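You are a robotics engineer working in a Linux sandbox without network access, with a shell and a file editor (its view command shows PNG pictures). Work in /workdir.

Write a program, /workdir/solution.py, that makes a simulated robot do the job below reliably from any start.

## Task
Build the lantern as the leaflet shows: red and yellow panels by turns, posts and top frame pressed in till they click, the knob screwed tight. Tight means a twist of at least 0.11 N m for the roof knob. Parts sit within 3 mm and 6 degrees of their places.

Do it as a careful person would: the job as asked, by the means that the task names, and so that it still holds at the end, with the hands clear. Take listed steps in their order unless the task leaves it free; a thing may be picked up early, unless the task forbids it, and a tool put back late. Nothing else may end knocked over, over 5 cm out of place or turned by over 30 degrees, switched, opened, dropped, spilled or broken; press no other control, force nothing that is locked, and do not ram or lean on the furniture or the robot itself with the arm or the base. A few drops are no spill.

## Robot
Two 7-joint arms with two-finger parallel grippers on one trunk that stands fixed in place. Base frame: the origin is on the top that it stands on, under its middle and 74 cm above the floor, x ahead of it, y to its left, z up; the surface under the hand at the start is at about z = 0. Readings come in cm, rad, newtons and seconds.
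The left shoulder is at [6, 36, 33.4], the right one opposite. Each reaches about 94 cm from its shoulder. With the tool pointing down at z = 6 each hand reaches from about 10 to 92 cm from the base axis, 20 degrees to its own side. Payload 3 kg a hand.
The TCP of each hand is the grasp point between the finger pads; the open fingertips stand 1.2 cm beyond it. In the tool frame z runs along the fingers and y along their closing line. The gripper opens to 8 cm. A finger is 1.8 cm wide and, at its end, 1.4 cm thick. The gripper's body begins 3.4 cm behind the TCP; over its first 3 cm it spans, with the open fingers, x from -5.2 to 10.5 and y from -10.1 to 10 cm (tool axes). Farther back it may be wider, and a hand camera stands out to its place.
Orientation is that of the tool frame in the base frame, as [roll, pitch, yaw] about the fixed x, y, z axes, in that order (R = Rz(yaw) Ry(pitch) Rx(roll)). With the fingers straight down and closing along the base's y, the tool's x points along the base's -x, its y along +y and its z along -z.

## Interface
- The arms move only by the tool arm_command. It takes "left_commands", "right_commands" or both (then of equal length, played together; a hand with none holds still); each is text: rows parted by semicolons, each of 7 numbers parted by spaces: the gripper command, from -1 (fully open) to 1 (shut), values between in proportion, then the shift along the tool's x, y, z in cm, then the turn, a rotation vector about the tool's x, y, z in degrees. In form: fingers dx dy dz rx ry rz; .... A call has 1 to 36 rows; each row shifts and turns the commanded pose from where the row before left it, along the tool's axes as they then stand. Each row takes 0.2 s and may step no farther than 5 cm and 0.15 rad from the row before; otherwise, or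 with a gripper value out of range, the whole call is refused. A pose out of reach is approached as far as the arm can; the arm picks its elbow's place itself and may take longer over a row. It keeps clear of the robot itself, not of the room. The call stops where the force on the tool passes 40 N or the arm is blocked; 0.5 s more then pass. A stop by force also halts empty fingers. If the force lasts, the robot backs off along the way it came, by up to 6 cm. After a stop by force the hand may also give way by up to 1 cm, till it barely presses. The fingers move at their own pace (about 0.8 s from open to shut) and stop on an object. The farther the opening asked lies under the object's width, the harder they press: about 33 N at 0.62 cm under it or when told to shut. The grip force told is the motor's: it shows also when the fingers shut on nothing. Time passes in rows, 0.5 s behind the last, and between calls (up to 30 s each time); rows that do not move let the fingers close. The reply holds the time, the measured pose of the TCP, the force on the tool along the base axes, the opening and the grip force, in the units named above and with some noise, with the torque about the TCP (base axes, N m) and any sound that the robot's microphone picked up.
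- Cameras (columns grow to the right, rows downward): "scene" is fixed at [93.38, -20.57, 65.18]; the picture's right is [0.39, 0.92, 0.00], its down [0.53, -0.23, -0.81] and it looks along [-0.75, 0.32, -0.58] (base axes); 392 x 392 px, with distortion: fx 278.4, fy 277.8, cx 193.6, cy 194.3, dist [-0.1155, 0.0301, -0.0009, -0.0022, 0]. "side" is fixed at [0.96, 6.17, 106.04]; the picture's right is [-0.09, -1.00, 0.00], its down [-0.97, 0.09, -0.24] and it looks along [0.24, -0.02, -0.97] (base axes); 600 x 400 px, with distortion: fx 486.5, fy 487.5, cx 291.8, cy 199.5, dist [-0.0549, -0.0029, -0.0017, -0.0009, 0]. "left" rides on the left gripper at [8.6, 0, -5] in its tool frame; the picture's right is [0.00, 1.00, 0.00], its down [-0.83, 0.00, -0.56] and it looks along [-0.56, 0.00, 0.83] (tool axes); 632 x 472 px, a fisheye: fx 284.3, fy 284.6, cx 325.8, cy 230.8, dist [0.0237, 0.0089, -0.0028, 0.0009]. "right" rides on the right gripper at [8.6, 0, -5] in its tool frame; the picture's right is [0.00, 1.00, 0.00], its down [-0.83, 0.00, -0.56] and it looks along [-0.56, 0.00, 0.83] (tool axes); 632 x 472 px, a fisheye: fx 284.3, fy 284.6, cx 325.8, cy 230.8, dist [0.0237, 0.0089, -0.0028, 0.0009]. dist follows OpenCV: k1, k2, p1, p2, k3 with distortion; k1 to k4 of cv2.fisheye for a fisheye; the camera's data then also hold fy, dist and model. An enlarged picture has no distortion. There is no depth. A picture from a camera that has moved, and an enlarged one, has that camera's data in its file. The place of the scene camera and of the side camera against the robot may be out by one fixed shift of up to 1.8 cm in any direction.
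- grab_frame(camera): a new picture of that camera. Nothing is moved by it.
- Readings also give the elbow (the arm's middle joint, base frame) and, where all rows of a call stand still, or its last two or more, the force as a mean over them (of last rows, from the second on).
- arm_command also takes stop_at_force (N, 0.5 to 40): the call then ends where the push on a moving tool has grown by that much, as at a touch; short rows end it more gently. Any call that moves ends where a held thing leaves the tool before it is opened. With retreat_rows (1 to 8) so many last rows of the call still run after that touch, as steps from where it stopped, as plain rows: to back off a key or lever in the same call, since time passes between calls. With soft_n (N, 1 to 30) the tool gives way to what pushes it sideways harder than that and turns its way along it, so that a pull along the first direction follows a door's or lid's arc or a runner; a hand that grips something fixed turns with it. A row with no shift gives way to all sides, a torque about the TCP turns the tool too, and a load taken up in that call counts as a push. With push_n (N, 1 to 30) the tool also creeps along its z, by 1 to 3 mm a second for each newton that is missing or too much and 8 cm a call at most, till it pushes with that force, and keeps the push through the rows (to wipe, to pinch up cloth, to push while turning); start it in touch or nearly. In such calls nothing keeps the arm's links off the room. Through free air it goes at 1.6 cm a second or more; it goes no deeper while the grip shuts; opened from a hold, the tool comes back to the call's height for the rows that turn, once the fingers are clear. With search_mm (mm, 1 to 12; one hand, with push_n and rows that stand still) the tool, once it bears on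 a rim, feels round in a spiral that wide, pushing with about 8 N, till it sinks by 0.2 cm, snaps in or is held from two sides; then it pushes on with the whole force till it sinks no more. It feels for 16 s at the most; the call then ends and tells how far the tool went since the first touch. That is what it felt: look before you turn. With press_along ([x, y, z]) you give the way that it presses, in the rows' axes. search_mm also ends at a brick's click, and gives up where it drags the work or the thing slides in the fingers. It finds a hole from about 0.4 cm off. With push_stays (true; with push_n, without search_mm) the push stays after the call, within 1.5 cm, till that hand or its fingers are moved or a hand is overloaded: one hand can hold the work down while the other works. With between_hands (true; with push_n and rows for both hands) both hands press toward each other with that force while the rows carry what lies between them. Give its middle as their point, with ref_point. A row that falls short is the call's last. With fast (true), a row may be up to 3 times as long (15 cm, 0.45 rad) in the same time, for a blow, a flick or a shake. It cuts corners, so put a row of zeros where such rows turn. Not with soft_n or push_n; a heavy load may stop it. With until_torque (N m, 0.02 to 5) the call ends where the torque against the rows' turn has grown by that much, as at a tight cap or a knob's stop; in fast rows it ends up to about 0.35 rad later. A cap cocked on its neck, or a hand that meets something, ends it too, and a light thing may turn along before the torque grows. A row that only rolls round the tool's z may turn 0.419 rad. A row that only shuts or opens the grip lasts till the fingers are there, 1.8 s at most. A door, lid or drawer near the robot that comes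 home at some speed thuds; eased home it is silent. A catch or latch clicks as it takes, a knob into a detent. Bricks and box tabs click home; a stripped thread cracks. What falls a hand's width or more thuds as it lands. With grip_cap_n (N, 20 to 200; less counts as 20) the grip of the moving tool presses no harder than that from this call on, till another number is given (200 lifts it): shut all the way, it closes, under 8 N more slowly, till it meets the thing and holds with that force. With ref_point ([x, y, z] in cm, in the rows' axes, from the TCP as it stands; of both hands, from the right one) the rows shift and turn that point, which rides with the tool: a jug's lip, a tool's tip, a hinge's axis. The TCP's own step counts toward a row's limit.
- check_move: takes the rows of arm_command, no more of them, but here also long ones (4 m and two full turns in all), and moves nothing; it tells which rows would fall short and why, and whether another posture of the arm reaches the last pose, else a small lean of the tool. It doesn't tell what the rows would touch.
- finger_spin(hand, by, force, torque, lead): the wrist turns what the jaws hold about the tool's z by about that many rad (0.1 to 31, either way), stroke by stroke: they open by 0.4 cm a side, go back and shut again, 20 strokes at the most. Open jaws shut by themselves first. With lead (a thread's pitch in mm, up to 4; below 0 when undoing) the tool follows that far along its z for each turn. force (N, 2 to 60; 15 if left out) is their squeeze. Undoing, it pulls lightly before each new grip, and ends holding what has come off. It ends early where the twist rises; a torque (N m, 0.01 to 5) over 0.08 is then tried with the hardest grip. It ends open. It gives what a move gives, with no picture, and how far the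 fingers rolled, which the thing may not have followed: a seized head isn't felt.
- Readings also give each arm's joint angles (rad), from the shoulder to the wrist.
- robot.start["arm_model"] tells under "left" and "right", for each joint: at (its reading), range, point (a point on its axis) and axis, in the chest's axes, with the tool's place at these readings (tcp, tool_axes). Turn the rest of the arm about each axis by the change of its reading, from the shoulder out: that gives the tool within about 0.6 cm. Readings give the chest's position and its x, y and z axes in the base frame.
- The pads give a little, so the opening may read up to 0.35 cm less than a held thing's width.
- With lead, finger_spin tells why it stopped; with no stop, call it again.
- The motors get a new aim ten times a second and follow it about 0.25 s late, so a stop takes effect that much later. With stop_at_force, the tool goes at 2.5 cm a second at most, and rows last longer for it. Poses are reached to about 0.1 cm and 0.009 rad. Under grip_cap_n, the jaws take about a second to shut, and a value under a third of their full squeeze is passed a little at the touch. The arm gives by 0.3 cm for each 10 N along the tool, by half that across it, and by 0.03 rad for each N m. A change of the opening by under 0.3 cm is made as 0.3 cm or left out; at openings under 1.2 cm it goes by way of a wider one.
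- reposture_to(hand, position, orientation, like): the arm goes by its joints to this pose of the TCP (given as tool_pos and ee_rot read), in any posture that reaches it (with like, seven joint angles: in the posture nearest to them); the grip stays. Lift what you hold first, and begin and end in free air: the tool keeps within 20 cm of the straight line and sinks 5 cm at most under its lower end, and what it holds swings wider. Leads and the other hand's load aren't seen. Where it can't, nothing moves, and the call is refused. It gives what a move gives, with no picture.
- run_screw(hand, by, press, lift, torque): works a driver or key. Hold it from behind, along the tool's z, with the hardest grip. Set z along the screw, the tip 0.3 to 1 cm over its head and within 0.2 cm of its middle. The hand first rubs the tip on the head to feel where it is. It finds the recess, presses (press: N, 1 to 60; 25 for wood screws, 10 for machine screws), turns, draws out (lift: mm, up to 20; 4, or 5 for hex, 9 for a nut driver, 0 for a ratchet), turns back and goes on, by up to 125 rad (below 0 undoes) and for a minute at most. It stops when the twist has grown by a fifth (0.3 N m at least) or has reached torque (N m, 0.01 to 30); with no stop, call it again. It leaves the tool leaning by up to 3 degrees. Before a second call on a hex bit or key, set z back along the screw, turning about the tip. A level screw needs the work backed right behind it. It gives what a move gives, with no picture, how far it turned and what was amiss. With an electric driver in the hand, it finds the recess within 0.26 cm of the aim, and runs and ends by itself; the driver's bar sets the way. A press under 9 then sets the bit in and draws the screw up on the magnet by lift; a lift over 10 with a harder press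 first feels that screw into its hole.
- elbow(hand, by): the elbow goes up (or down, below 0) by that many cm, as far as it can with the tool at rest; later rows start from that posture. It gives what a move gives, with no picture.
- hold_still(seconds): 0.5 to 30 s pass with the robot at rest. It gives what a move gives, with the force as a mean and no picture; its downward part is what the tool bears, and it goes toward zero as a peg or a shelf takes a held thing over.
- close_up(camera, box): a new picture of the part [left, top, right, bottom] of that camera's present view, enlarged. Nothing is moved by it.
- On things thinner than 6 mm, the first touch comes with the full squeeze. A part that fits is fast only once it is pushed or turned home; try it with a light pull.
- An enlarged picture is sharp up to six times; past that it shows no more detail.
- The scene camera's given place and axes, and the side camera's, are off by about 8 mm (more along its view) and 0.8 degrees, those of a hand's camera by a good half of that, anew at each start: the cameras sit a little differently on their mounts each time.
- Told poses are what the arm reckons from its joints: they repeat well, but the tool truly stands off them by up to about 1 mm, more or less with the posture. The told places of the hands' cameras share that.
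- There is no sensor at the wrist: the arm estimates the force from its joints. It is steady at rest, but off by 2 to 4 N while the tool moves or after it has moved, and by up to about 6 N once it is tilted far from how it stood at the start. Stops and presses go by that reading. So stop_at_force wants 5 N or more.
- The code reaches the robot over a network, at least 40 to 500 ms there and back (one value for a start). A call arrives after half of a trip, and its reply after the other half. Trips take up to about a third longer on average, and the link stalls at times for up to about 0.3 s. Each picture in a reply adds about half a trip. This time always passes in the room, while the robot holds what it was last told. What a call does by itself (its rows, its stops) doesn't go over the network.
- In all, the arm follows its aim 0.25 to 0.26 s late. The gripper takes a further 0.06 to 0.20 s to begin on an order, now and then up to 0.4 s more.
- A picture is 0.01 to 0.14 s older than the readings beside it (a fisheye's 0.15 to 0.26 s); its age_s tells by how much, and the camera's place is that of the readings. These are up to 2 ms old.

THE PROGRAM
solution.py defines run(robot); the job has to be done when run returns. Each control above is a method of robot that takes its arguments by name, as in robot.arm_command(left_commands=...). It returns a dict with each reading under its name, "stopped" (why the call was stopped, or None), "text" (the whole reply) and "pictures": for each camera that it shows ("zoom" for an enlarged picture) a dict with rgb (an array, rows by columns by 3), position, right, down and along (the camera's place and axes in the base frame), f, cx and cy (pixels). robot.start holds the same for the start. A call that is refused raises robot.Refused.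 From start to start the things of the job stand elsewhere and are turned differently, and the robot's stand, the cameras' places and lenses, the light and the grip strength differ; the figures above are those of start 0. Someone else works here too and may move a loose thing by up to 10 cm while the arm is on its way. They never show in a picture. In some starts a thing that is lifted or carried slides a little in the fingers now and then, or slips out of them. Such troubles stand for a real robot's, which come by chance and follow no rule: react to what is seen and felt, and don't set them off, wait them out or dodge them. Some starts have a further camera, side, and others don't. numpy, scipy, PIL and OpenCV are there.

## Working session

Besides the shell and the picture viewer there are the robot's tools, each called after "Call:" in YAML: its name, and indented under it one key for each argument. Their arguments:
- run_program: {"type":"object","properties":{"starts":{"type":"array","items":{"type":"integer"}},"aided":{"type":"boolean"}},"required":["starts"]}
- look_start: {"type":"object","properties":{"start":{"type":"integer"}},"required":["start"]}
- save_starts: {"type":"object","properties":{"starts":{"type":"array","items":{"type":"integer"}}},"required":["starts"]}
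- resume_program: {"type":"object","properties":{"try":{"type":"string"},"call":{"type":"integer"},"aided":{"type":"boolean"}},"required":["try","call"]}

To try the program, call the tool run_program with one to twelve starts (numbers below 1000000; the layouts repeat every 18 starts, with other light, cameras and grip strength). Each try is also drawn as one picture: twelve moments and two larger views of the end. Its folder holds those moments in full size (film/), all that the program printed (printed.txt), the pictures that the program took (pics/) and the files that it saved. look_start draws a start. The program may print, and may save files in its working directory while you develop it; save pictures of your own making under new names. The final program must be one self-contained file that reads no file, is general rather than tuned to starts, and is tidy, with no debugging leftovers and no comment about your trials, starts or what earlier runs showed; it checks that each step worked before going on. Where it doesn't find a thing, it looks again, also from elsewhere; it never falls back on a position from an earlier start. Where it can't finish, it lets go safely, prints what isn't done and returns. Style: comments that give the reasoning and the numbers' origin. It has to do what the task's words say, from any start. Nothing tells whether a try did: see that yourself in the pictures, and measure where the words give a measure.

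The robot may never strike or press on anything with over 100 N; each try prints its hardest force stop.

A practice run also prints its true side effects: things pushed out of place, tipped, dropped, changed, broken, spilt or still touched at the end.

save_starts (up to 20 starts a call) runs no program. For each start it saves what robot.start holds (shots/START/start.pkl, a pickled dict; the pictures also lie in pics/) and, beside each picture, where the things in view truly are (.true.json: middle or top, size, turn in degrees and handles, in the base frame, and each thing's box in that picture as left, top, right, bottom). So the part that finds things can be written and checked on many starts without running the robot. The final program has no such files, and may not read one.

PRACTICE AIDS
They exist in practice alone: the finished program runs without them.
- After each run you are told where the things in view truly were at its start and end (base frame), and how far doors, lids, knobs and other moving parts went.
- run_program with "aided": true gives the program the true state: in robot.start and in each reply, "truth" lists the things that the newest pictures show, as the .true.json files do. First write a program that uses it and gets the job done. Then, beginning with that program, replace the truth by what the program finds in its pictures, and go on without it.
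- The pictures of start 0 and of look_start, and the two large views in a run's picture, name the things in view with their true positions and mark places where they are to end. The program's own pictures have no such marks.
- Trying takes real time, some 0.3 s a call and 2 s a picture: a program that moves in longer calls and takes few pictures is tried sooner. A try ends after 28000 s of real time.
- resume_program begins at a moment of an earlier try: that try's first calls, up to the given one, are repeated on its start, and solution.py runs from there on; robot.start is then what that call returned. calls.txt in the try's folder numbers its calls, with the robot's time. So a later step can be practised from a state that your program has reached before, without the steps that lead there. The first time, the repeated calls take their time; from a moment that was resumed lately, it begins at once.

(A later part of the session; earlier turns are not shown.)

```bash
cd /workdir; cat src/5_arm.py; cat src/0_dev.txt
```

```text
# ------------------------------------------------------------------------------------------------
# The hand's shape, and the arms
# ------------------------------------------------------------------------------------------------

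OPEN = 8.0
SHOULDER_HEIGHT = 33.4
# The robot's fixed parts: the two arm pedestals with their shoulders, and the mast with its foot
# and bracket.
PEDESTALS = np.vstack([balls(lattice([6], [-36, 36], np.arange(3, 36, 4)), 8.0), balls(lattice([1], [-36, 36], [3, 8]), 8.0),
                       balls(lattice([6], [-36, 36], [SHOULDER_HEIGHT - 2]), 12.1)])
MAST = np.vstack([balls(lattice([0], [0], [2, 3]), 5.6), balls(lattice([0], [0], [7]), 3.5),
                  balls(lattice(np.arange(-9, 3, 1.5), [-1.5, 1.5], [10]), 2.0),
                  balls(np.linspace([-2.4, 0, 12], [-9.3, 1.3, 60], 25), 3.0)])


def downward(yaw, pitch=0.0):
    """Fingers down and camera toward -x, then pitched so that the camera rises, then yawed."""
    return turn("z", yaw) @ turn("y", 180 + pitch)


def hand_boxes(width):
    """The hand as boxes in the tool frame: rows of middle and half size."""
    inner = width / 2
    spans = [(-1.7, 1.7, -10.2, 10.2, -5.0, -3.4), (-2.3, 2.3, -10.2, 10.2, -10.3, -5.0),      # palm
             (-5.2, -2.3, -1.7, 1.7, -8.5, -4.5), (2.3, 7.5, -1.5, 1.5, -10.3, -6.5),          # bracket
             (7.5, 11.0, -1.5, 1.5, -8.5, -4.4), (-4.4, 4.4, -4.4, 4.4, -18.0, -10.3)]         # camera, flange
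    for near, far, low, high in ((0.0, 1.4, -0.9, 1.2), (0.1, 2.0, -2.0, -0.9), (0.3, 2.6, -3.4, -2.0)):
        spans += [(-0.9, 0.9, inner + near, inner + far, low, high),
                  (-0.9, 0.9, -inner - far, -inner - near, low, high)]
    spans = np.array(spans, np.float32)
    return (spans[:, ::2] + spans[:, 1::2]) / 2, (spans[:, 1::2] - spans[:, ::2]) / 2


def finger_spheres(width):
    return np.array([[x, side * (width / 2 + out), z, 0.7] for side in (-1, 1) for x in (-0.35, 0.35)
                     for out, z in ((0.7, 0.6), (0.7, -0.3), (1.2, -1.2), (1.7, -2.1), (1.9, -3.0))])


def hand_gaps(tools, width, spheres):
    """For each tool pose the least distance from the hand to the spheres; at most 10."""
    gaps = np.full(len(tools), 10.0)
    for k in range(0, len(tools), 50):
        batch = tools[k:k + 50]
        near = spheres[(length(spheres[:, None, :3] - batch[:, :3, 3]).min(1) < 22 + spheres[:, 3])]
        if len(near):
            local = apply(inverse(batch), near[:, :3]).astype(np.float32)
            for middle, half in zip(*hand_boxes(width)):
                outside = np.maximum(np.abs(local - middle) - half, 0)
                gaps[k:k + 50] = np.minimum(gaps[k:k + 50], (np.sqrt(np.einsum("ijk,ijk->ij", outside, outside))
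                                                             - near[:, 3]).min(1))
    return gaps


def pedestal_room(tools):
    """How much nearer to its pedestals the robot would let the hand come. check_move shows that it
    keeps the palm 14.5 cm from their axes, and the camera 12.7 cm."""
    points = apply(tools, np.array([[0, -6, -5.1], [0, 0, -5.1], [0, 6, -5.1], [8.6, 0, -7.1]]))
    distances = np.hypot(points[..., 0] - 6, np.abs(points[..., 1]) - 36)
    return (np.where(points[..., 2] < 50, distances, 30) - [14.5, 14.5, 14.5, 12.7]).min(1)


def lowest(tools, width):
    """The height of the hand's lowest point."""
    middles, halves = hand_boxes(width)
    return (apply(tools, middles)[..., 2] - np.abs(tools[:, 2, :3]) @ halves.T).min(1)


def sphere_gap(these, those):
    if not len(these) or not len(those):
        return np.inf
    return (cdist(these[:, :3], those[:, :3]) - these[:, 3:] - those[:, 3]).min()


def raised(pose, height):
    return shift(0, 0, height) @ pose


def backed(tool, distance):
    """The tool pose drawn back, halfway between straight up and along its fingers."""
    return shift(*distance * unit(UP - tool[:3, 2])) @ tool


def rows_through(poses, fingers):
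    """The command rows that lead through the poses."""
    steps = [step_between(np.eye(4), inverse(a) @ b) for a, b in zip(poses, poses[1:])]
    return [" ".join(f"{v:.4f}" for v in (fingers, *step[:3], *np.degrees(step[3:]))) for step in steps]


class Link:
    """The line to the robot. It keeps the newest readings and counts the clicks heard."""

    def __init__(self, robot):
        self.robot, self.readings, self.clicks = robot, dict(robot.start), 0

    def call(self, control, **arguments):
        reply = getattr(self.robot, control)(**arguments)
        self.readings.update(reply)
        self.count = getattr(self, "count", 0) + 1; watch(control, arguments, reply)  #DEV
        if control != "check_move" and (reply["stopped"] or "heard" in reply["text"] or "reach" in reply["text"]): note("   !", self.count, control, [r[:110] for r in reply["text"].splitlines() if r.startswith(("stopped", "heard")) or "reach" in r])  #DEV
        self.clicks += any(row.startswith("heard") and ("snap" in row or "click" in row)
                           for row in reply["text"].splitlines())
        return reply


class Arm:
    # Ranges (rad) of the joints that limit this job: shoulder lift, elbow, wrist pitch and roll.
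    LIFT, ELBOW, PITCH, ROLL = 1.728, (0.105, 3.037), (-0.576, 3.124), (-3.648, 2.077)

    def __init__(self, link, name):
        self.link, self.name = link, name
        self.side = 1 if name == "left" else -1
        self.shoulder = np.array([6.0, 36.0 * self.side, SHOULDER_HEIGHT])
        self.fingers = -1.0
        self.way_back = []      # the poses by which it came into a tight place, last first
        self.mount, self.table = np.zeros(6), None
        self.lens = View(link.robot.start["pictures"][name], self.mount)
        self.camera = inverse(self.pose) @ self.lens.told

    def reading(self, name):
        return np.array(self.link.readings[f"{self.name}_{name}"], float)

    @property
    def pose(self):
        pose = shift(*self.reading("tool_pos"))
        pose[:3, :3] = Rotation.from_euler("xyz", self.reading("ee_rot")).as_matrix()
        return pose

    @property
    def width(self):
        return float(self.reading("gripper_width"))

    @property
    def shut(self):
        return self.fingers == 1

    # ---- kinematics; the link lengths are those of robot.start["arm_model"]

    @property
    def spheres(self):
        """The arm as it stands, from the shoulder to the fingers."""
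        flange = self.pose @ shift(0, 0, -20.7)
        wrist = flange @ turn("z", self.side * np.degrees(self.reading("joint angles")[6])) @ shift(8.8)
        bones = [self.shoulder, self.reading("elbow"), wrist[:3, 3], flange[:3, 3], apply(self.pose, -12 * UP[None])[0]]
        palm = apply(self.pose, np.vstack([lattice([0], [-8, -4, 0, 4, 8], [-6.5]), [[9, 0, -6.5], [0, 0, -2]]]))
        return np.vstack([balls(np.linspace(a, b, 6), 6.0) for a, b in zip(bones, bones[1:])]
                         + [balls(palm, 3.0), moved_balls(self.pose, finger_spheres(self.width))])

    def postures(self, tools):
        """The easiest posture for each tool pose: its strain (infinite if there is none), the
        wrist's roll, and points along the wrist and forearm. With the roll given, the other joints
        follow in closed form, so all rolls are tried."""
        rolls = np.linspace(*self.ROLL, 67)[1:-1]
        wrists = tools[:, None] @ np.array([shift(0, 0, -20.7) @ turn("z", self.side * np.degrees(roll)) @ shift(8.8)
                                            for roll in rolls])
        axes, centres = wrists[..., :3, :3], wrists[..., :3, 3]
        x, y, z = np.einsum("nkij,nki->jnk", axes, self.shoulder - centres)
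        upper, fore = np.hypot(8.25, 31.6), np.hypot(8.25, 38.4)
        with np.errstate(invalid="ignore"):
            elbow = (np.arctan(8.25 / 31.6) + np.arctan(8.25 / 38.4)
                     + np.arccos((x * x + y * y + z * z - upper ** 2 - fore ** 2) / (2 * upper * fore)))
            out = 8.25 * (1 - np.cos(elbow)) + 31.6 * np.sin(elbow)
            back = -8.25 * np.sin(elbow) - 31.6 * np.cos(elbow) - 38.4
            twist = -np.arcsin(y / out)
        pitch = (np.arctan2(out * np.cos(twist), back) - np.arctan2(x, z) + 1.5) % (2 * np.pi) - 1.5
        across = 8.25 * np.cos(twist)
        local = np.stack([across * np.cos(pitch) + 38.4 * np.sin(pitch), -8.25 * np.sin(twist),
                          across * np.sin(pitch) - 38.4 * np.cos(pitch)], -1)
        elbows = centres + np.einsum("nkij,nkj->nki", axes, local)
        rise = (elbows[..., 2] - SHOULDER_HEIGHT) / upper
        spare = np.minimum.reduce([self.ELBOW[1] - elbow, elbow - 0.6, pitch - self.PITCH[0], self.PITCH[1] - pitch,
                                   np.broadcast_to(np.minimum(rolls - self.ROLL[0], self.ROLL[1] - rolls), x.shape),
                                   rise + 0.1])
        strain = 3 * np.clip(1 - spare / 0.4, 0, 1) ** 2 + 0.4 * twist ** 2 + 0.6 * (1 - rise)
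        strain = np.where(spare > 0, strain, np.inf)
        best = np.arange(len(tools)), np.argmin(strain, 1)
        wrist, flange = centres[best], apply(tools, -20.7 * UP[None])[:, 0]
        links = [flange, (flange + wrist) / 2] + [wrist + part * (elbows[best] - wrist) for part in (0, 0.15, 0.3, 0.5)]
        return strain[best], rolls[best[1]], np.nan_to_num(np.stack(links, 1))

    def attitude(self, pose, roll):
        """The pose as position, lean and yaw. The yaw counts on past a half turn as the wrist's roll
        does, so that going straight between two attitudes never crosses the roll's end stop."""
        axis = np.cross(-UP, pose[:3, 2])
        lean = unit(axis) * np.radians(angle_between(-UP, pose[:3, 2]))
        yaw = heading(Rotation.from_rotvec(-lean).apply(-pose[:3, 0]))
        expected = heading(pose[:3, 3] - self.shoulder) + self.side * np.degrees(roll)
        return np.r_[pose[:3, 3], lean, expected + wrapped(yaw - expected)]

    def swing(self, start, goal, roll=None):
        """Poses from start to goal, turning the way round that the wrist allows."""
        rolls = self.postures(np.array([start, goal]))[1]
        first, last = self.attitude(start, rolls[0] if roll is None else roll), self.attitude(goal, rolls[1])
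        steps = 1 + int(max(abs(last[6] - first[6]) / 40, np.degrees(length(last[3:6] - first[3:6])) / 25))
        return [nudged(downward(key[6]), key[:6]) for key in np.linspace(first, last, steps + 1)[1:]]

    # ---- moving

    def reaches(self, path):
        """Asks the robot, whose own reckoning of its joints and its body has the last word."""
        try:
            rows = ";".join(rows_through([self.pose, *path], self.fingers))
            return "fall short" not in self.link.call("check_move", **{f"{self.name}_commands": rows})["text"]
        except self.link.robot.Refused:
            return False

    def follow(self, path, **options):
        """Goes through the poses; returns why it ended early, or None. The rows start from the
        measured pose, so each move also takes out the error that the one before left."""
        rows = rows_through(subdivided([self.pose, *path], 4.5, 7.5), self.fingers)
        for k in range(0, len(rows), 36):
            reply = self.link.call("arm_command", **{f"{self.name}_commands": ";".join(rows[k:k + 36])}, **options)
            if reply["stopped"] or "out of reach" in reply["text"]:
                return reply["stopped"] or "out of reach"
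        return None

    def roll_room(self):
        """How far the wrist can still roll clockwise, in degrees, keeping 40 from its end stop."""
        roll = self.reading("joint angles")[6]
        return np.degrees(roll - self.ROLL[0] if self.side > 0 else self.ROLL[1] - roll) - 40

    def roll(self, degrees, pace=22, pause=0, **options):
        """Rolls round the tool's axis by `pace` degrees a row, after a pause of so many rows.
        Returns how far the hand has turned clockwise, and whether it was stopped."""
        count, start = 1 + int(abs(degrees) / pace), heading(self.pose[:3, 0])
        rows = [f"{self.fingers:.4f} 0 0 0 0 0 {angle:.4f}" for angle in [0] * pause + [degrees / count] * count]
        reply = self.link.call("arm_command", **{f"{self.name}_commands": ";".join(rows)}, **options)
        return degrees / 2 + wrapped(start - heading(self.pose[:3, 0]) - degrees / 2), bool(reply["stopped"])

    def is_at(self, pose):
        error = step_between(self.pose, pose)
        return length(error[:3]) < 1.5 and length(error[3:]) < 0.1

    def settle(self, pose, within=0.035):
        """Joint friction leaves a move up to 0.1 cm aside. That repeats when the hand comes down
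        the same way again, so it can be taken out, and stays out as the hand goes on down."""
        for _ in range(4):
            error = step_between(self.pose, pose)
            note("    settle", error)  #DEV
            if length(error[:2]) < within and length(error[3:]) < 0.006:
                break
            self.follow([raised(pose, 1.0), pose])

    @property
    def twisted(self):
        """Passing near its own shoulder, the arm swings its elbow out sideways and leaves it there."""
        return abs(self.reading("joint angles")[2]) > 0.6

    def reposture(self, pose):
        """Goes to the pose by the joints, ending with the elbow up. The hand has to be high in free air."""
        facing = -self.side * np.radians(heading(pose[:3, 3] - self.shoulder))
        like = [facing, 0.0, 0.0, 2.3, 0.0, 1.0, self.postures(pose[None])[1][0]]
        try:
            self.link.call("reposture_to", hand=self.name, position=[float(v) for v in pose[:3, 3]],
                           orientation=[float(v) for v in Rotation.from_matrix(pose[:3, :3]).as_euler("xyz")],
                           like=[float(v) for v in like])
        except self.link.robot.Refused as refusal:
            print(f"The {self.name} arm keeps its posture: {refusal}")

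    def rest(self):
        """A picture is up to 0.26 s older than its readings, so the arm must have come to rest."""
        self.link.call("hold_still", seconds=0.5)

    def set_width(self, width):
        self.fingers = 1 - width / 4
        self.follow([self.pose])

    # ---- looking

    def picture(self, reply, name, blockers):
        view = View(reply["pictures"][name], self.mount)
        self.link.pictures = getattr(self.link, "pictures", 0) + 1; view.number, view.truth, view.tool = self.link.pictures, reply.get("truth"), self.pose  #DEV
        view.blockers = np.vstack([moved_balls(self.pose, finger_spheres(self.width)), blockers])
        view.palm = (self.pose @ turn("y", -68))[:3, 0]     # it begins 70 degrees from the fingers' direction
        return view

    def glance(self, blockers=NO_BALLS):
        return self.picture(self.link.call("grab_frame", camera=self.name), self.name, blockers)

    def zoom(self, points, blockers=NO_BALLS):
        """An enlarged picture that holds the points. It shows at most 50 px to the cm, as the
        models are true only to about 0.03 cm, and at most the sixfold size (a box of 105 px)."""
        local = apply(inverse(self.pose @ self.camera @ nudged(np.eye(4), self.mount)), points)
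        pixels, size = self.lens.pixels(local), np.array(self.lens.rgb.shape[1::-1])
        low, high = np.clip(pixels.min(0), 0, size), np.clip(pixels.max(0), 0, size)
        finest = size[0] / 2 * self.lens.picture["f"] / length(local.mean(0)) / 50
        half = np.clip(max((high - low).max() / 2 + 15, finest), 53, 190)
        middle = np.clip((low + high) / 2, half, size - half)
        box = [int(v) for v in (*(middle - half), *(middle + half))]
        return self.picture(self.link.call("close_up", camera=self.name, box=box), "zoom", blockers)

import pickle as _pickle, time as _time
_LOG = open("log.txt", "w"); _T0 = _time.time(); _N = [0]; _FITS = []
np.set_printoptions(precision=3, suppress=True, linewidth=200)
def note(*a):
    print("%4.0f" % (_time.time() - _T0), *[round(float(v), 3) if isinstance(v, (float, np.floating)) else v for v in a], file=_LOG, flush=True)
def describe(p):
    t = angle_between(p[:3, 2], UP)
    if t > 80 and p[2, 2] < 0.1 and abs(np.linalg.det(p[:3, :3])) > 0:
        return "(%.2f %.2f %.2f t%.1f h%.0f y%.0f)" % (*p[:3, 3], 180 - t, heading(-p[:3, 2]), heading(np.cross(p[:3, 1], UP)))
    return "(%.2f %.2f %.2f T%.1f y%.1f)" % (*p[:3, 3], t, heading(p[:3, 0]))
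def overlay(kind, prior, pose, fit, views, sigma, spheres, tag=""):
    _N[0] += 1
    note("  fit#%d" % _N[0], kind.name, tag, describe(pose), "step", fit.step[:3].round(2), np.degrees(fit.step[3:6]).round(1), "share %.2f n%d" % (fit.share, fit.count), "dbt", fit.doubt[:3].round(2))
    ims = []
    for v in views:
        im = v.picture["rgb"].copy()
        e = kind.outline(apply(inverse(pose), v.eye[None])[0]); P = apply(pose, e.points)
        for p, h in zip(v.project(P), hidden(v.eye, P, np.vstack([spheres, v.blockers]))):
            if abs(p).max() < 3000: cv2.circle(im, tuple(int(a) for a in p * 16), 14, (255, 0, 255) if h else (0, 255, 0), -1, cv2.LINE_AA, 4)
        ims.append(im)
    cv2.imwrite("fit%03d.jpg" % _N[0], np.hstack(ims)[..., ::-1], [cv2.IMWRITE_JPEG_QUALITY, 85])
    _FITS.append(dict(n=_N[0], kind=kind.name, tag=tag, prior=prior, pose=pose, sigma=sigma, spheres=spheres.astype(np.float32),
                      parts=[(k.name, s) for k, s in getattr(kind, "parts", [])],
                      views=[dict(number=v.number, pose=v.pose, told=v.told, blockers=v.blockers.astype(np.float32), truth=v.truth, tool=v.tool, meta={k: x for k, x in v.picture.items() if k != "rgb"}) for v in views]))
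    _pickle.dump(_FITS[-1], open("fit%03d.pkl" % _N[0], "wb"))
    t = views[-1].truth
    if t and tag == "" and kind.name == "lantern": note("      lean", [(o["name"][:4], o["tilt"]) for o in t if "panel" in o["name"] and length(np.array(o["centre"][:2]) - pose[:2, 3]) < 7], [(o["centre"], o["yaw"]) for o in t if "base" in o["name"]])
    if t and kind.name != "lantern":
        m = apply(pose, np.array([[0, 0, {"post": 6.05, "candle": 3.5, "candle holder": 1.4, "base": 1.2, "roof": 2.3, "knob": 1.9, "top frame": 3.4}.get(kind.name, 5.5)]]))[0]
        b = min(t, key=lambda o: length(np.array(o["centre"]) - m))
        note("      truth", b["name"], "err", (m - b["centre"]).round(2), "tilt", b["tilt"], "yaw", b["yaw"])
def checkpoint(b):
    t = b.table
    _pickle.dump(dict(things=[(x.kind.name, x.pose.tolist(), bool(x.known), x.set_down) for x in t.things], parts=[(k.name, p.tolist()) for k, p in t.lantern.kind.parts],
                      stands={k.name: np.array(v).tolist() for k, v in t.stands.items()}, arms=[(a.mount.tolist(), a.table.tolist(), a.fingers, a in b.planner.busy) for a in b.arms],
                      readings={k: np.array(v).tolist() for k, v in b.link.readings.items() if k.startswith(("left_", "right_", "clock"))}, count=b.link.count), open("cp%04d.pkl" % b.link.count, "wb"))

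_LAST = {}
def watch(control, arguments, reply):
    t = reply.get("truth") or []
    if not t or control in ("check_move",): return
    for o in t:
        if "base" in o["name"]: _LAST["base"] = o
    if "base" not in _LAST: return
    c, n = np.array(_LAST["base"]["centre"][:2]), ""
    for o in t:
        d = np.array(o["centre"][:2]) - c
        if "panel" in o["name"] and "tray" not in o["name"] and length(d) < 6.2 and o["centre"][2] < 6.9:
            k = int(round((heading(np.r_[d, 0]) - _LAST["base"]["yaw"] - 30) / 60)) % 6; n += str(k)
            _LAST[k] = "%+d" % (o["tilt"] * (1 if length(d) > 5.2 else -1)) if o["tilt"] else " 0"
    state = " ".join(_LAST.get(k, " ?") for k in range(6))
    h = "left" if "left_commands" in arguments else "right" if "right_commands" in arguments else _LAST.get("h", "left"); _LAST["h"] = h
    if state != _LAST.get("state") or _LAST.get("on") and control not in ("grab_frame", "close_up"):
        note("      @" + ("*" if state != _LAST.get("state") else ""), control[:4], "%.1f" % reply["clock"] if "clock" in reply else "", reply.get(h + "_tool_pos"), "F", reply.get(h + "_contact_force"), "w", reply.get(h + "_gripper_width"),
             "P[%s] seen %s B%s y%d t%d" % (state, "".join(sorted(n)), _LAST["base"]["centre"][:2], _LAST["base"]["yaw"], _LAST["base"]["tilt"]))
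    _LAST["state"] = state
```

```bash
cd /workdir; cat src/6_planner.py
```

```text
# ------------------------------------------------------------------------------------------------
# Choosing arms, grips and routes
# ------------------------------------------------------------------------------------------------

class Unfinished(Exception):
    """The job can't go on."""


class Setback(Exception):
    """A step went wrong, and is to be tried again after a new look."""


# One way to move a part: the arm, the tool's pose at the pick, the part's pose in the tool frame,
# the part's width and the jaws' opening, the part's pose at the goal, and its seat on the base
# (None if it is only set down).
Way = namedtuple("Way", "arm tool hold width opening goal seat")

LOOK_DISTANCE = 7.0     # a part is measured from this far before its grip
FINGER_ROOM = 0.6       # beside the part, for each open finger
CRUISE = 26.0           # at this height a held post passes over the standing ones, and the fingers over the knob


def in_the_open(pose):
    """Whether the hand is clear of the pedestals however it turns."""
    return pose[0, 3] > 28 or abs(pose[1, 3]) > 62


def crowding(gap, least, ample):
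    """A cost that is 0 with an ample gap, rises to 3 at the least allowed, and is infinite below."""
    return np.where(gap < least, np.inf, 3 * np.clip((ample - gap) / (ample - least), 0, 1) ** 2)


def squared(pose):
    """A lying round part's pose, spun about its own axis till its y is level."""
    if abs(pose[2, 2]) > 0.9:
        return pose
    level = unit(np.cross(UP, pose[:3, 2]))
    out = pose.copy()
    out[:3, :2] = np.c_[np.cross(level, pose[:3, 2]), level]
    return out


class Planner:
    def __init__(self, arms, table):
        self.arms, self.table = arms, table
        self.busy = set(arms)       # the arms that aren't parked

    def obstacles(self, *without):
        """Things that have been seen only from afar may stand 0.5 cm off."""
        return np.vstack([MAST, self.table.racks] + [thing.spheres + [0, 0, 0, 0.5 * (not thing.known)]
                                                     for thing in self.table.things if thing not in without])

    def costs(self, arm, tools, width, obstacles):
        """How awkward each tool pose is; infinite where it can't be taken."""
        costs = np.full(len(tools), np.inf)
        keep = np.flatnonzero((tools[:, 2, 2] < 0.1)
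                              & (lowest(tools, width) > self.table.floor(tools[:, :3, 3]) - 0.03))
        if not len(keep):
            return costs
        strain, _, links = arm.postures(tools[keep])
        # The robot keeps its wrists about 18 cm from its pedestals' axes.
        clear = cdist(links[:, :3].reshape(-1, 3), PEDESTALS[:, :3]).reshape(len(keep), -1).min(1)
        strain += 3 * np.clip((23 - clear) / 6, 0, 1.6) ** 2
        strain += crowding(pedestal_room(tools[keep]), -0.2, 2.5) + crowding(hand_gaps(tools[keep], width, PEDESTALS), 0.3, 1.5)
        strain += 0.04 * np.maximum(0, length(tools[keep, :2, 3] - arm.shoulder[:2]) - 45)
        keep, links, strain = (values[np.isfinite(strain)] for values in (keep, links, strain))
        if not len(keep):
            return costs
        tall = obstacles[obstacles[:, 2] > 4]
        room = (cdist(links.reshape(-1, 3), tall[:, :3]) - tall[:, 3]).min(1).reshape(len(keep), -1)
        room = np.minimum(room, links[..., 2] - 1.5).min(1) - 6.0       # the links' radius
        lean = np.arccos(np.clip(-tools[keep, 2, 2], -1, 1))
        costs[keep] = (strain + 1.0 * lean ** 2 + 1.0 * lean + crowding(room, 0.0, 5.0)
                       + crowding(hand_gaps(tools[keep], width, obstacles), 0.15, 1.3))
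        return costs

    # ---- routes. A load is a (thing, way) pair, or None for an empty hand.

    def room_along(self, poses, load):
        """The least gap on a path for the hand and for its load."""
        poses = subdivided(poses, 3, 10)
        thing, way = load or (None, None)
        obstacles = np.vstack([self.obstacles(thing), PEDESTALS])
        gaps = [hand_gaps(poses, way.width if load else OPEN, obstacles).min(), pedestal_room(poses).min() + 2]
        if load:
            gaps += [sphere_gap(moved_balls(pose @ way.hold, thing.kind.spheres), obstacles) for pose in poses]
        return min(gaps)

    def ways_out(self, arm, pose, height, load=None):
        """Paths from the pose up and out into the open, where the hand is free to turn; the
        roomiest first. Beside a pedestal the hand may have to rise only a little, or to back off
        along its fingers, so as to pass under the shoulder. And a wrist that rises past its own
        shoulder folds the elbow up to its stop, unless the flange keeps 33 cm from it."""
        paths, flange = [], -20.7 * pose[:3, 2]
        for rise, back in ((height, 0), (11, 0), (3, 9), (7, 0), (3, 0), (3, 4), (0, 4), (0, 0))[:6 if load else 8]:
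            lifted = raised(pose, np.clip(height - pose[2, 3], 0, rise))
            clear = lifted @ shift(0, 0, -back)
            x, y, z = clear[:3, 3]
            y = arm.side * np.clip(arm.side * y, -18, 66)
            unfolded = arm.shoulder[0] - flange[0] + np.sqrt(max(0, 33 ** 2 - (y + flange[1] - arm.shoulder[1]) ** 2))
            outside = clear.copy()
            outside[:3, 3] = min(52, max(x, 32, unfolded * (height >= CRUISE))), y, max(z, height)
            paths.append([lifted, clear, outside] if back else [lifted, outside])
            if height < CRUISE or in_the_open(pose) and x > unfolded - 3:
                return paths
        rooms = np.array([min(3.0, self.room_along(path, load)) for path in paths])
        return [paths[k] for k in np.argsort(-rooms, kind="stable")[:5] if rooms[k] > min(0.8, rooms.max() - 0.1)]

    def routes(self, arm, start, goal, load=None):
        """Yields routes at the least height that keeps clear of everything on the way across."""
        roll = arm.reading("joint angles")[6] if np.allclose(start, arm.pose) else None

        def through(out, back):
            return [*out, *arm.swing(out[-1], back[-1], roll), *back[-2::-1], goal]

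        if load:
            # It is carried low where there is room, so that it doesn't fall far if it slips out.
            thing, way = load
            hang = max(end[2, 3] - apply(end @ way.hold, thing.kind.spheres[:, :3])[:, 2].min() for end in (start, goal))
            for height in (height for height in (hang + 6.5, hang + 11.5) if height < CRUISE):
                path = through(*(self.ways_out(arm, end, height, load)[0] for end in (start, goal)))
                if self.room_along(path[:-1], load) > 1.5 and np.isfinite(
                        self.costs(arm, subdivided(path[:-1], 6, 20), way.width, self.obstacles(thing))).all():
                    yield path
                    break
        for height in (CRUISE, 32, 40):
            outs, backs = (self.ways_out(arm, end, height, load) for end in (start, goal))
            if self.room_along([outs[0][-1], *arm.swing(outs[0][-1], backs[0][-1], roll)], load) > 2.0:
                break
        for i, j in sorted(np.ndindex(len(outs), len(backs)), key=sum)[:8]:
            yield through(outs[i], backs[j])

    def route(self, arm, goal, load=None):
        """The first route from where the arm stands that the robot confirms, or None."""
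        return next((path for path in self.routes(arm, arm.pose, goal, load) if arm.reaches(path)), None)

    def withdraw(self, arm, height=CRUISE, load=None):
        """Takes the hand up into the open; if no other way is free, then back the way it came."""
        for _ in range(4):
            outs = self.ways_out(arm, arm.pose, height, load)
            if arm.way_back and length(arm.way_back[0][:3, 3] - arm.pose[:3, 3]) < 10:
                outs.append(arm.way_back)
            out = next((out for out in outs if arm.reaches(out)), None)
            if out and not arm.follow(out) or not self.work_loose(arm, load):
                return

    def work_loose(self, arm, load):
        """For an arm that is caught between its own limits: of the short moves in all directions,
        makes the one that gains the most room from the shoulders. Returns whether there was one."""
        def freedom(path):
            points = apply(path[-1], np.outer([0, -20.7], UP))
            return np.hypot(points[:, 0] - 6, np.abs(points[:, 1]) - 36).sum() + 0.5 * points[0, 2]

        start = arm.pose
        paths = [[raised(start, rise), shift(*step) @ raised(start, rise)] for rise in (0, 2.5)
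                 for step in np.vstack([circle(size, slope * size, 8) for size in (4, 9) for slope in (-0.5, 0, 0.6)])]
        least = min(0.5, self.room_along([start, start], load) - 0.1)
        for path in sorted(paths, key=freedom, reverse=True)[:60]:
            if path[-1][2, 3] > min(start[2, 3] - 0.1, 12) and self.room_along(path, load) > least and arm.reaches(path):
                note("LOOSE", arm.name, describe(start), describe(path[-1]))  #DEV
                arm.follow(path, stop_at_force=12)
                return True
        return False

    def untwist(self, arm, load=None):
        """Brings a wandered elbow back up. That swings the hand, so it is done high over the table."""
        self.withdraw(arm, 40, load)
        if arm.pose[2, 3] > 37:
            pose = arm.pose if load else downward(heading(arm.pose[:3, 3] - arm.shoulder))
            pose[:3, 3] = 42, arm.pose[1, 3], 40
            arm.reposture(pose)
        note("UNTWIST", arm.name, describe(arm.pose), arm.reading("joint angles"))  #DEV

    def park(self, arm):
        """Swings the arm out to its own side, where it leaves the whole table to the other."""
        place = shift(14, 76 * arm.side, 38) @ downward(80 * arm.side)
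        self.withdraw(arm, 38)
        if arm.pose[2, 3] > 35:
            arm.reposture(place)
        if not arm.is_at(place):
            self.travel(arm, place)
        self.busy.remove(arm)

    def use(self, arm):
        """Parks the other arm, and draws this one out of a tight place. Arms with a load stay."""
        for other in self.arms:
            if other is not arm and other in self.busy and not other.shut:
                self.park(other)
        if arm in self.busy and not arm.shut:
            if not in_the_open(arm.pose):
                self.withdraw(arm)
            if arm.twisted:
                note("twisted", arm.reading("joint angles"))  #DEV
                self.untwist(arm)

    def travel(self, arm, goal, load=None):
        path = self.route(arm, goal, load)
        stopped = arm.follow(path) if path else "out of reach"
        if stopped == "out of reach":
            note("REPOSTURE", arm.link.readings["text"][:200])  #DEV
            self.untwist(arm, load)
            path = self.route(arm, goal, load)
            stopped = arm.follow(path) if path else stopped
        note("travel", arm.name, describe(goal), step_between(arm.pose, goal), stopped, "via z%.0f" % max(p[2, 3] for p in path or [goal]))  #DEV
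        if stopped or not arm.is_at(goal):
            raise Setback(f"the {arm.name} arm didn't get through")
        outside = [k for k, pose in enumerate(path) if in_the_open(pose)]
        arm.way_back = [] if in_the_open(goal) else path[max(outside, default=0):][::-1]

    def go(self, arm, goal):
        self.use(arm)
        self.busy.add(arm)
        self.travel(arm, goal)

    def aside(self, arm, tool, step, held=None):
        """The tool pose moved by the level part of the step or by its opposite, whichever is easier."""
        sides = np.array([shift(*way * length(step) * unit(step * [1, 1, 0])) @ tool for way in (-1, 1)])
        costs = self.costs(arm, sides, OPEN, self.obstacles(held))
        return sides[np.argmin(np.minimum(costs, 50) + 0.02 * length(sides[:, :3, 3] - arm.shoulder))]

    def lookout(self, thing, way):
        """Where the hand stands to measure the thing: straight before its grip, or beside that
        place if the thing is edge-on or hidden from there."""
        look = backed(way.tool, LOOK_DISTANCE)
        eye = (look @ way.arm.camera)[:3, 3]
        if thing.kind.facing(thing.pose, eye) < 0.5:
            return self.aside(way.arm, look, 5 * thing.pose[:3, 1])
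        if hidden(eye, thing.spheres[:, :3], self.table.spheres(thing) + [0, 0, 0, 0.1]).mean() > 0.8:
            return self.aside(way.arm, look, 8 * look[:3, 1])
        return look

    def overlooking(self, arm, tool, rise):
        """A leaning hand's camera looks past what lies under it. So that hand rises, to lift its
        load over the posts, and stands back till the lantern is well within its picture."""
        for back in range(0, 21, 3):
            pose = shift(*(rise * (back > 0) * UP - back * unit(tool[:3, 2] * [1, 1, 0]))) @ tool
            x, _, z = (inverse(pose) @ self.table.lantern.pose)[:3, 3] - arm.camera[:3, 3]
            if tool[2, 2] < -0.9 or 3 < np.degrees(np.arctan2(-x, z)) < 55:
                break
        return pose

    def first_reachable(self, options):
        """Goes to the cheapest of (cost, arm, tool pose) that the robot can reach; returns the arm."""
        for cost, arm, tool in sorted(options, key=lambda option: option[0])[:12]:
            self.use(arm)
            if np.isfinite(cost) and self.route(arm, tool):
                self.go(arm, tool)
                return arm
        raise Setback("no place to look from")

    def go_and_see(self, thing, earlier=(), holder=None):
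        """Brings a hand camera to where it sees the thing freely, from another side than the earlier
        views, and returns its arm. If one arm holds the thing, the other looks from its own side."""
        sight = unit(np.array([-0.35, 0.0, 1.0]))       # in the tool frame; it passes the fingers
        near = (24 if holder else 16) + np.ptp(thing.spheres[:, :3], axis=0).max()
        tools = np.array([downward(yaw, pitch) for yaw in range(0, 360, 30) for pitch in (-15, 0, 20, 45, 65)] * 2)
        distances = np.repeat([near, near + 10], len(tools) // 2)
        eyes = thing.middle - distances[:, None] * (tools[:, :3, :3] @ sight)
        tools[:, :3, 3] = eyes - tools[:, :3, :3] @ self.arms[0].camera[:3, 3]
        obstacles = np.vstack([self.obstacles(), holder.spheres if holder else NO_BALLS])
        blockers = np.vstack([self.obstacles(thing), PEDESTALS, holder.spheres if holder else NO_BALLS])
        blockers = blockers[length(blockers[:, :3] - thing.middle) < near + 20]
        costs = 12 * np.array([hidden(eye, thing.spheres[:, :3], blockers).mean() for eye in eyes])
        costs += 0.1 * (distances - near) + 10 * (1 - thing.kind.facing(thing.pose, eyes))
        costs += crowding(hand_gaps(tools, OPEN, obstacles), 2.5, 5.0)
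        for view in earlier:
            costs += [0.15 * max(0, 40 - angle_between(eye - thing.middle, view.eye - thing.middle)) for eye in eyes]
        if holder:
            costs[holder.side * (thing.middle[1] - tools[:, 1, 3]) < 12] = np.inf
        options = []
        for arm in (arm for arm in self.arms if arm is not holder):
< truncated lines 273-311 >
...ANCE)]
            on_the_way = crowding(np.min(gaps, axis=0), 0.15, 0.6)
            for arm in self.arms:
                costs = np.full(len(tools), np.inf)
                costs[fits] = self.costs(arm, tools[fits], opening, obstacles) + on_the_way
                costs += grip.cost + 5 * lift + 5 * slant + abs(slew) / 12 + 0.3 * (arm not in self.busy)
                for row in np.arange(len(tools)).reshape(len(tilts), -1):
                    found += [(costs[k], Way(arm, tools[k], inverse(tools[k]) @ turned, grip.width, opening, None, None))
                              for k in row[np.argsort(costs[row])[:4]] if np.isfinite(costs[k])]
        return found

    def goals(self, thing, seats):
        """Where the thing may go: groups of (cost, pose, seat), the cheapest first in each.
        Setting it down for a new grip costs extra."""
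        kind, extra = thing.kind, 6.0 + 6 * thing.set_down
        spots = self.free_spots(thing) if kind.small else []
        upright = self.stand_goals(thing) if kind in self.table.stands else self.upright_goals(thing, spots)
        # A panel is laid down again only once it can then be stood up.
        lying = [] if seats and self.at_rack_end(thing) else self.lying_goals(thing, spots)
        groups = [[(extra + cost, pose, None) for cost, pose in sorted(group, key=lambda goal: goal[0])]
                  for group in (upright, lying)]
        return [group for group in ([(0.0, self.table.lantern.pose @ seat, seat) for seat in seats], *groups) if group]

    def at_rack_end(self, thing):
        """A panel that lies flat is stood up by a hand that leans far, and that has room only at
        the rack's far end. Returns what stands there, if the thing is such a panel."""
        if isinstance(thing.kind, Panel) and not self.table.racked(thing):
            end = max(self.table.stands[thing.kind], key=lambda stand: stand[0, 3])
            return next((other for other in self.table.things if self.table.racked(other)
                         and length(other.pose[:3, 3] - end[:3, 3]) < 1.2), None)
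        return None

    def stand_goals(self, thing):
        """The rack's free places. Those farthest from the robot leave the most grips open."""
        stands, others = sorted(self.table.stands[thing.kind], key=lambda stand: -stand[0, 3]), self.table.spheres()
        if self.table.racked(thing) and any(other.pose[2, 2] < 0.9 for other in self.table.of(RED) + self.table.of(YELLOW)):
            del stands[0]       # kept for the fallen panel
        free = [stand for stand in stands if sphere_gap(moved_balls(stand, thing.kind.spheres), others) > 0.3]
        return [(0.7 * k, stand) for k, stand in enumerate(free)]

    def upright_goals(self, thing, spots):
        """Standing it on a free spot is of use if it doesn't stand now, or stands elsewhere. The
        knob rights itself from 20 degrees, as it would tip only from 33."""
        leans = [(0, 0)] + [(lean, yaw) for lean in (10, 20) for yaw in ALL_ROUND if thing.kind is KNOB]
        return [(lean / 10, shift(*spot) @ shift(0, 0, 0.86 * np.sin(np.radians(lean))) @ turn("z", yaw) @ turn("y", lean))
                for spot in spots if thing.pose[2, 2] < 0.9 or length((spot - thing.middle)[:2]) > 10
                for lean, yaw in leans]

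    def lying_goals(self, thing, spots):
        """What is upside down has to lie first; anything else is laid down only as a last resort.
        It is laid so that a hand that leans over its top end by 45 degrees can take it up again."""
        kind, rise = thing.kind, thing.pose[2, 2]
        if rise > 0.9 and kind not in self.table.stands:
            return []
        poses = [shift(*spot) @ turn("z", yaw) @ kind.centred(rest)
                 for spot in spots for yaw in range(0, 360, 30) for rest in kind.rests[1:]]
        poses = [pose for pose in poses if length(pose[:3, 3] - thing.pose[:3, 3]) > 4 or pose[:3, 2] @ thing.pose[:3, 2] < 0.7]
        if not poses:
            return []
        tools = np.array([shift(*(pose @ kind.grips[0].frame)[:2, 3], max(pose[2, 3], self.table.floor(pose[None, :3, 3])[0] + 1.6))
                          @ downward(heading(pose[:3, 2]), 45) for pose in poses])
        obstacles, rack = self.obstacles(thing), self.table.stands.get(kind)
        costs = np.min([self.costs(arm, tools, 5.6, obstacles) for arm in self.arms
                        if not rack or arm.side * rack[0][1, 3] > 0], axis=0)       # the one that reaches the rack
        costs += 4 if rise < -0.5 else 10 + 8 * max(rise, 0)
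        return [(cost, pose) for cost, pose in zip(costs, poses)
                if np.isfinite(cost) and sphere_gap(moved_balls(pose, kind.spheres), obstacles) > 1]

    def free_spots(self, thing):
        """The roomiest flat spot before each arm and between the two, not so near to an arm that
        its elbow would have to fold."""
        spots = self.table.spots((16, 47), (-54, 55), 3)
        spots = spots[length(np.abs(spots[:, :2]) - self.arms[0].shoulder[:2]) > 30]
        obstacles = self.obstacles(thing)
        room = cdist(spots[:, :2], obstacles[:, :2]) - obstacles[:, 3]
        merit = np.minimum(room.min(1), 7) + 0.3 * np.minimum(room[:, obstacles[:, 2] > 3].min(1), 20)
        merit -= 0.05 * length(np.abs(spots[:, :2]) - (40, 25))
        best = [np.argmax(np.where(np.abs(spots[:, 1] - y) <= 18, merit, -np.inf)) for y in (-36, 0, 36)]
        return [spots[k] for k in best if room[k].min() > 4]

    def places(self, thing, way, goals):
        """The way completed by each of the best goals of a group, with their costs."""
        kind, options = thing.kind, []
        spins = np.array([turn("z", spin) for spin in range(0, 360, kind.period or 15)])
        for cost, pose, seat in goals:
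            # The jaws have to open level, or one of them would shove the part.
            slant = np.abs((pose @ spins @ inverse(way.hold))[:, 2, 1])
            level = slant < min(0.2, slant.min() + 0.03)
            options += [(cost, pose @ spin, None if seat is None else seat @ spin) for spin in spins[level]]
        if not options:
            return []
        poses = np.array([pose for _, pose, _ in options])
        tools = poses @ inverse(way.hold)
        # The fingertips have to stay above the top. A part that is laid down may fall the last bit.
        lift = np.maximum(0, 0.1 + self.table.floor(tools[:, :3, 3]) - lowest(tools, way.width))
        poses[:, 2, 3] += lift
        costs = self.costs(way.arm, poses @ inverse(way.hold), max(1.4, way.width + 2 * FINGER_ROOM), self.obstacles(thing))
        costs += [cost for cost, _, _ in options] + np.where(lift > 1.1 * (poses[:, 2, 2] < 0.5), np.inf, 3 * lift)
        if kind is KNOB and options[0][2] is not None:
            costs[tools[:, 2, 2] > -0.996] = np.inf       # it is screwed on by turning about the tool's axis
        return [(costs[k], way._replace(goal=poses[k], seat=options[k][2]))
                for k in np.argsort(costs)[:4] if np.isfinite(costs[k])]

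    def approach(self, thing, way):
        """A path to the way's pick that the robot confirms, or None."""
        self.use(way.arm)
        paths = (path + [backed(way.tool, LOOK_DISTANCE), way.tool]
                 for path in self.routes(way.arm, way.arm.pose, self.lookout(thing, way)))
        return next((path for path in paths if way.arm.reaches(path)), None)

    def delivers(self, thing, way, approach):
        """Whether the robot can go on from the end of the approach to the way's goal."""
        tool = way.goal @ inverse(way.hold)
        paths = self.routes(way.arm, approach[-1], raised(tool, thing.kind.fitting.hover), (thing, way))
        return any(way.arm.reaches([*approach, *path, tool]) for path in paths)

    def choose(self, thing, seats):
        """The cheapest way to move the thing that the robot confirms, or None. Goals are worked out
        only for the picks that come to the front of the queue."""
        groups, order = self.goals(thing, seats), itertools.count()
        queue = [(cost + goals[0][0], next(order), 0, way, goals) for cost, way in self.picks(thing) for goals in groups]
        heapq.heapify(queue)
        refused = []        # tool poses that the robot can't reach; those like them are put off
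        while queue and len(refused) < 40:
            cost, _, delay, way, goals = heapq.heappop(queue)
            arm, ends = way.arm, [way.tool] + ([] if way.goal is None else [way.goal @ inverse(way.hold)])
            apart = [length(step_between(end, pose) * [0.1, 0.1, 0.1, 1, 1, 1])
                     for other, pose in refused + 3 * thing.failed if other is arm for end in ends]
            doubt = 0.7 * sum(gap < 0.45 for gap in apart)
            if min(apart, default=1) < 1e-6:
                continue
            if doubt > delay:
                heapq.heappush(queue, (cost + doubt - delay, next(order), doubt, way, goals))
            elif way.goal is None:
                for extra, whole in self.places(thing, way, goals):
                    heapq.heappush(queue, (cost - goals[0][0] + extra, next(order), delay, whole, None))
            else:
                approach = self.approach(thing, way)
                if approach and self.delivers(thing, way, approach):
                    note("WAY", round(cost, 1), arm.name, describe(way.tool), "->", describe(ends[1]), way.seat is not None, way.width)  #DEV
                    return way
                note(" way?", round(cost, 1), arm.name, describe(way.tool), "->", describe(ends[1]), bool(approach), arm.link.readings["text"][:170])  #DEV
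                refused.append((arm, ends[bool(approach)]))
        return None

    def in_the_way(self, thing):
        """A small part that has to move before the thing can, or None."""
        others = [other for other in self.table.things if other is not thing and other.kind.small]
        options = []
        for cost, way in sorted(self.picks(thing, *others), key=lambda option: option[0])[:80]:
            path = np.array([backed(way.tool, distance) for distance in (0, 3.5, LOOK_DISTANCE)])
            blocking = [other for other in others if hand_gaps(path, way.opening, other.spheres).min() < 0.7]
            if blocking:
                options.append((cost + 5 * len(blocking), way, blocking))
        for _, way, blocking in sorted(options, key=lambda option: option[0])[:20]:
            if self.approach(thing, way):
                return min(blocking, key=lambda other: length(other.middle - thing.middle))
        return None

    def drag_steps(self, thing):
        """Level steps for a fallen part, the best first, with their costs: for what the part would
        run into, and for how hard it would be to take where it ends, however it has turned by then."""
        steps = np.vstack([circle(distance, 0, 16) for distance in (4, 7, 11, 15)])
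        obstacles, along = self.obstacles(thing), heading(thing.pose[:3, 2])
        ends = (thing.middle + steps) * [1, 1, 0]
        ends[:, 2] = self.table.floor(ends) + 1.6
        tools = np.array([shift(*end) @ downward(along + swing + flip, pitch) for end in ends
                          for swing in (-25, 25) for flip in (0, 180) for pitch in (0, 45)])
        grips = np.min([self.costs(arm, tools, 5.6, obstacles) for arm in self.arms], axis=0)
        costs = np.minimum(grips.reshape(len(steps), 2, -1).min(2), 10).mean(1) + 0.15 * length(steps)
        near = np.vstack([obstacles, PEDESTALS])
        near = near[length(near[:, :3] - thing.middle) < 32]
        touch = min(0, sphere_gap(thing.spheres, near))
        for k, step in enumerate(steps):
            gaps = [sphere_gap(thing.spheres + np.r_[part * step, 0], near)
                    for part in np.linspace(0, 1, 1 + int(length(step)))[1:]]
            costs[k] += 2 * np.maximum(0, touch - np.array(gaps)).sum() ** 0.5
        costs += thing.stuck * RANDOM.random(len(steps))        # so that what failed isn't just repeated
        return [(costs[k], steps[k]) for k in np.argsort(costs)[:10]]

    def choose_drag(self, thing):
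        """The arm, the tool's pose on the thing and the step by which to drag it, or None."""
        # The fingertips go on its middle line, as they would tip it and slide off at an edge.
        spheres, points = thing.spheres, apply(thing.pose, np.outer([0.35, 0.7, 1, 1.3, 1.65], thing.kind.middle))
        for point in points:
            point[2] = spheres[length(spheres[:, :2] - point[:2]) < 1.0, 2:].sum(1).max(initial=point[2])
        tools = np.array([shift(*point) @ downward(yaw, pitch) @ shift(0.9 * np.sign(pitch), 0, -1.2)
                          for point in points for yaw in range(0, 360, 15) for pitch in (0, 25, 45, 60)])
        obstacles = self.obstacles(thing)
        free = hand_gaps(np.array([backed(tool, LOOK_DISTANCE) for tool in tools]), OPEN, obstacles) > 0.3
        tools = tools[free & (hand_gaps(shift(0, 0, 2) @ tools, 0, thing.spheres) > 0.2)]
        options, steps = [], self.drag_steps(thing)
        for arm in self.arms:
            costs = self.costs(arm, tools, 0, obstacles)
            best = [k for k in np.argsort(costs)[:60] if np.isfinite(costs[k])]
            for cost, step in steps if best else ():
                later = np.max([self.costs(arm, shift(*part * step) @ tools[best], 0, obstacles)
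                                for part in (0.25, 0.5, 0.75, 1)], axis=0)
                # Taken by its leading end, it trails behind the fingers.
                lead = (apply(tools[best], 1.2 * UP[None])[:, 0] - thing.middle) @ unit(step)
                totals = cost + 0.5 * np.maximum(costs[best], later) + 0.3 * np.abs(lead - 2)
                options += [(totals[k], arm, tools[best[k]], step) for k in np.argsort(totals)[:3]]
        for cost, arm, tool, step in sorted(options, key=lambda option: option[0])[:20]:
            self.use(arm)
            end = shift(*step) @ tool
            if np.isfinite(cost) and any(arm.reaches([*path, tool, end, backed(end, LOOK_DISTANCE)])
                                         for path in self.routes(arm, arm.pose, backed(tool, LOOK_DISTANCE))):
                note("DRAG", round(cost, 1), arm.name, describe(tool), step)  #DEV
                return arm, tool, step
        return None

    def still_fits(self, thing, way):
        """Whether the hand has room at the goal with the hold as it has turned out."""
        tool = way.goal @ inverse(way.hold)
        return np.isfinite(self.costs(way.arm, tool[None], way.width + 0.4, self.obstacles(thing))[0])

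    def choose_again(self, thing, way, seats):
        """A new goal for a thing that has shifted in the fingers."""
        options = [option for goals in self.goals(thing, seats) for option in self.places(thing, way, goals)]
        for _, whole in sorted(options, key=lambda option: option[0]):
            if self.delivers(thing, whole, [way.arm.pose]):
                return whole
        return None
```

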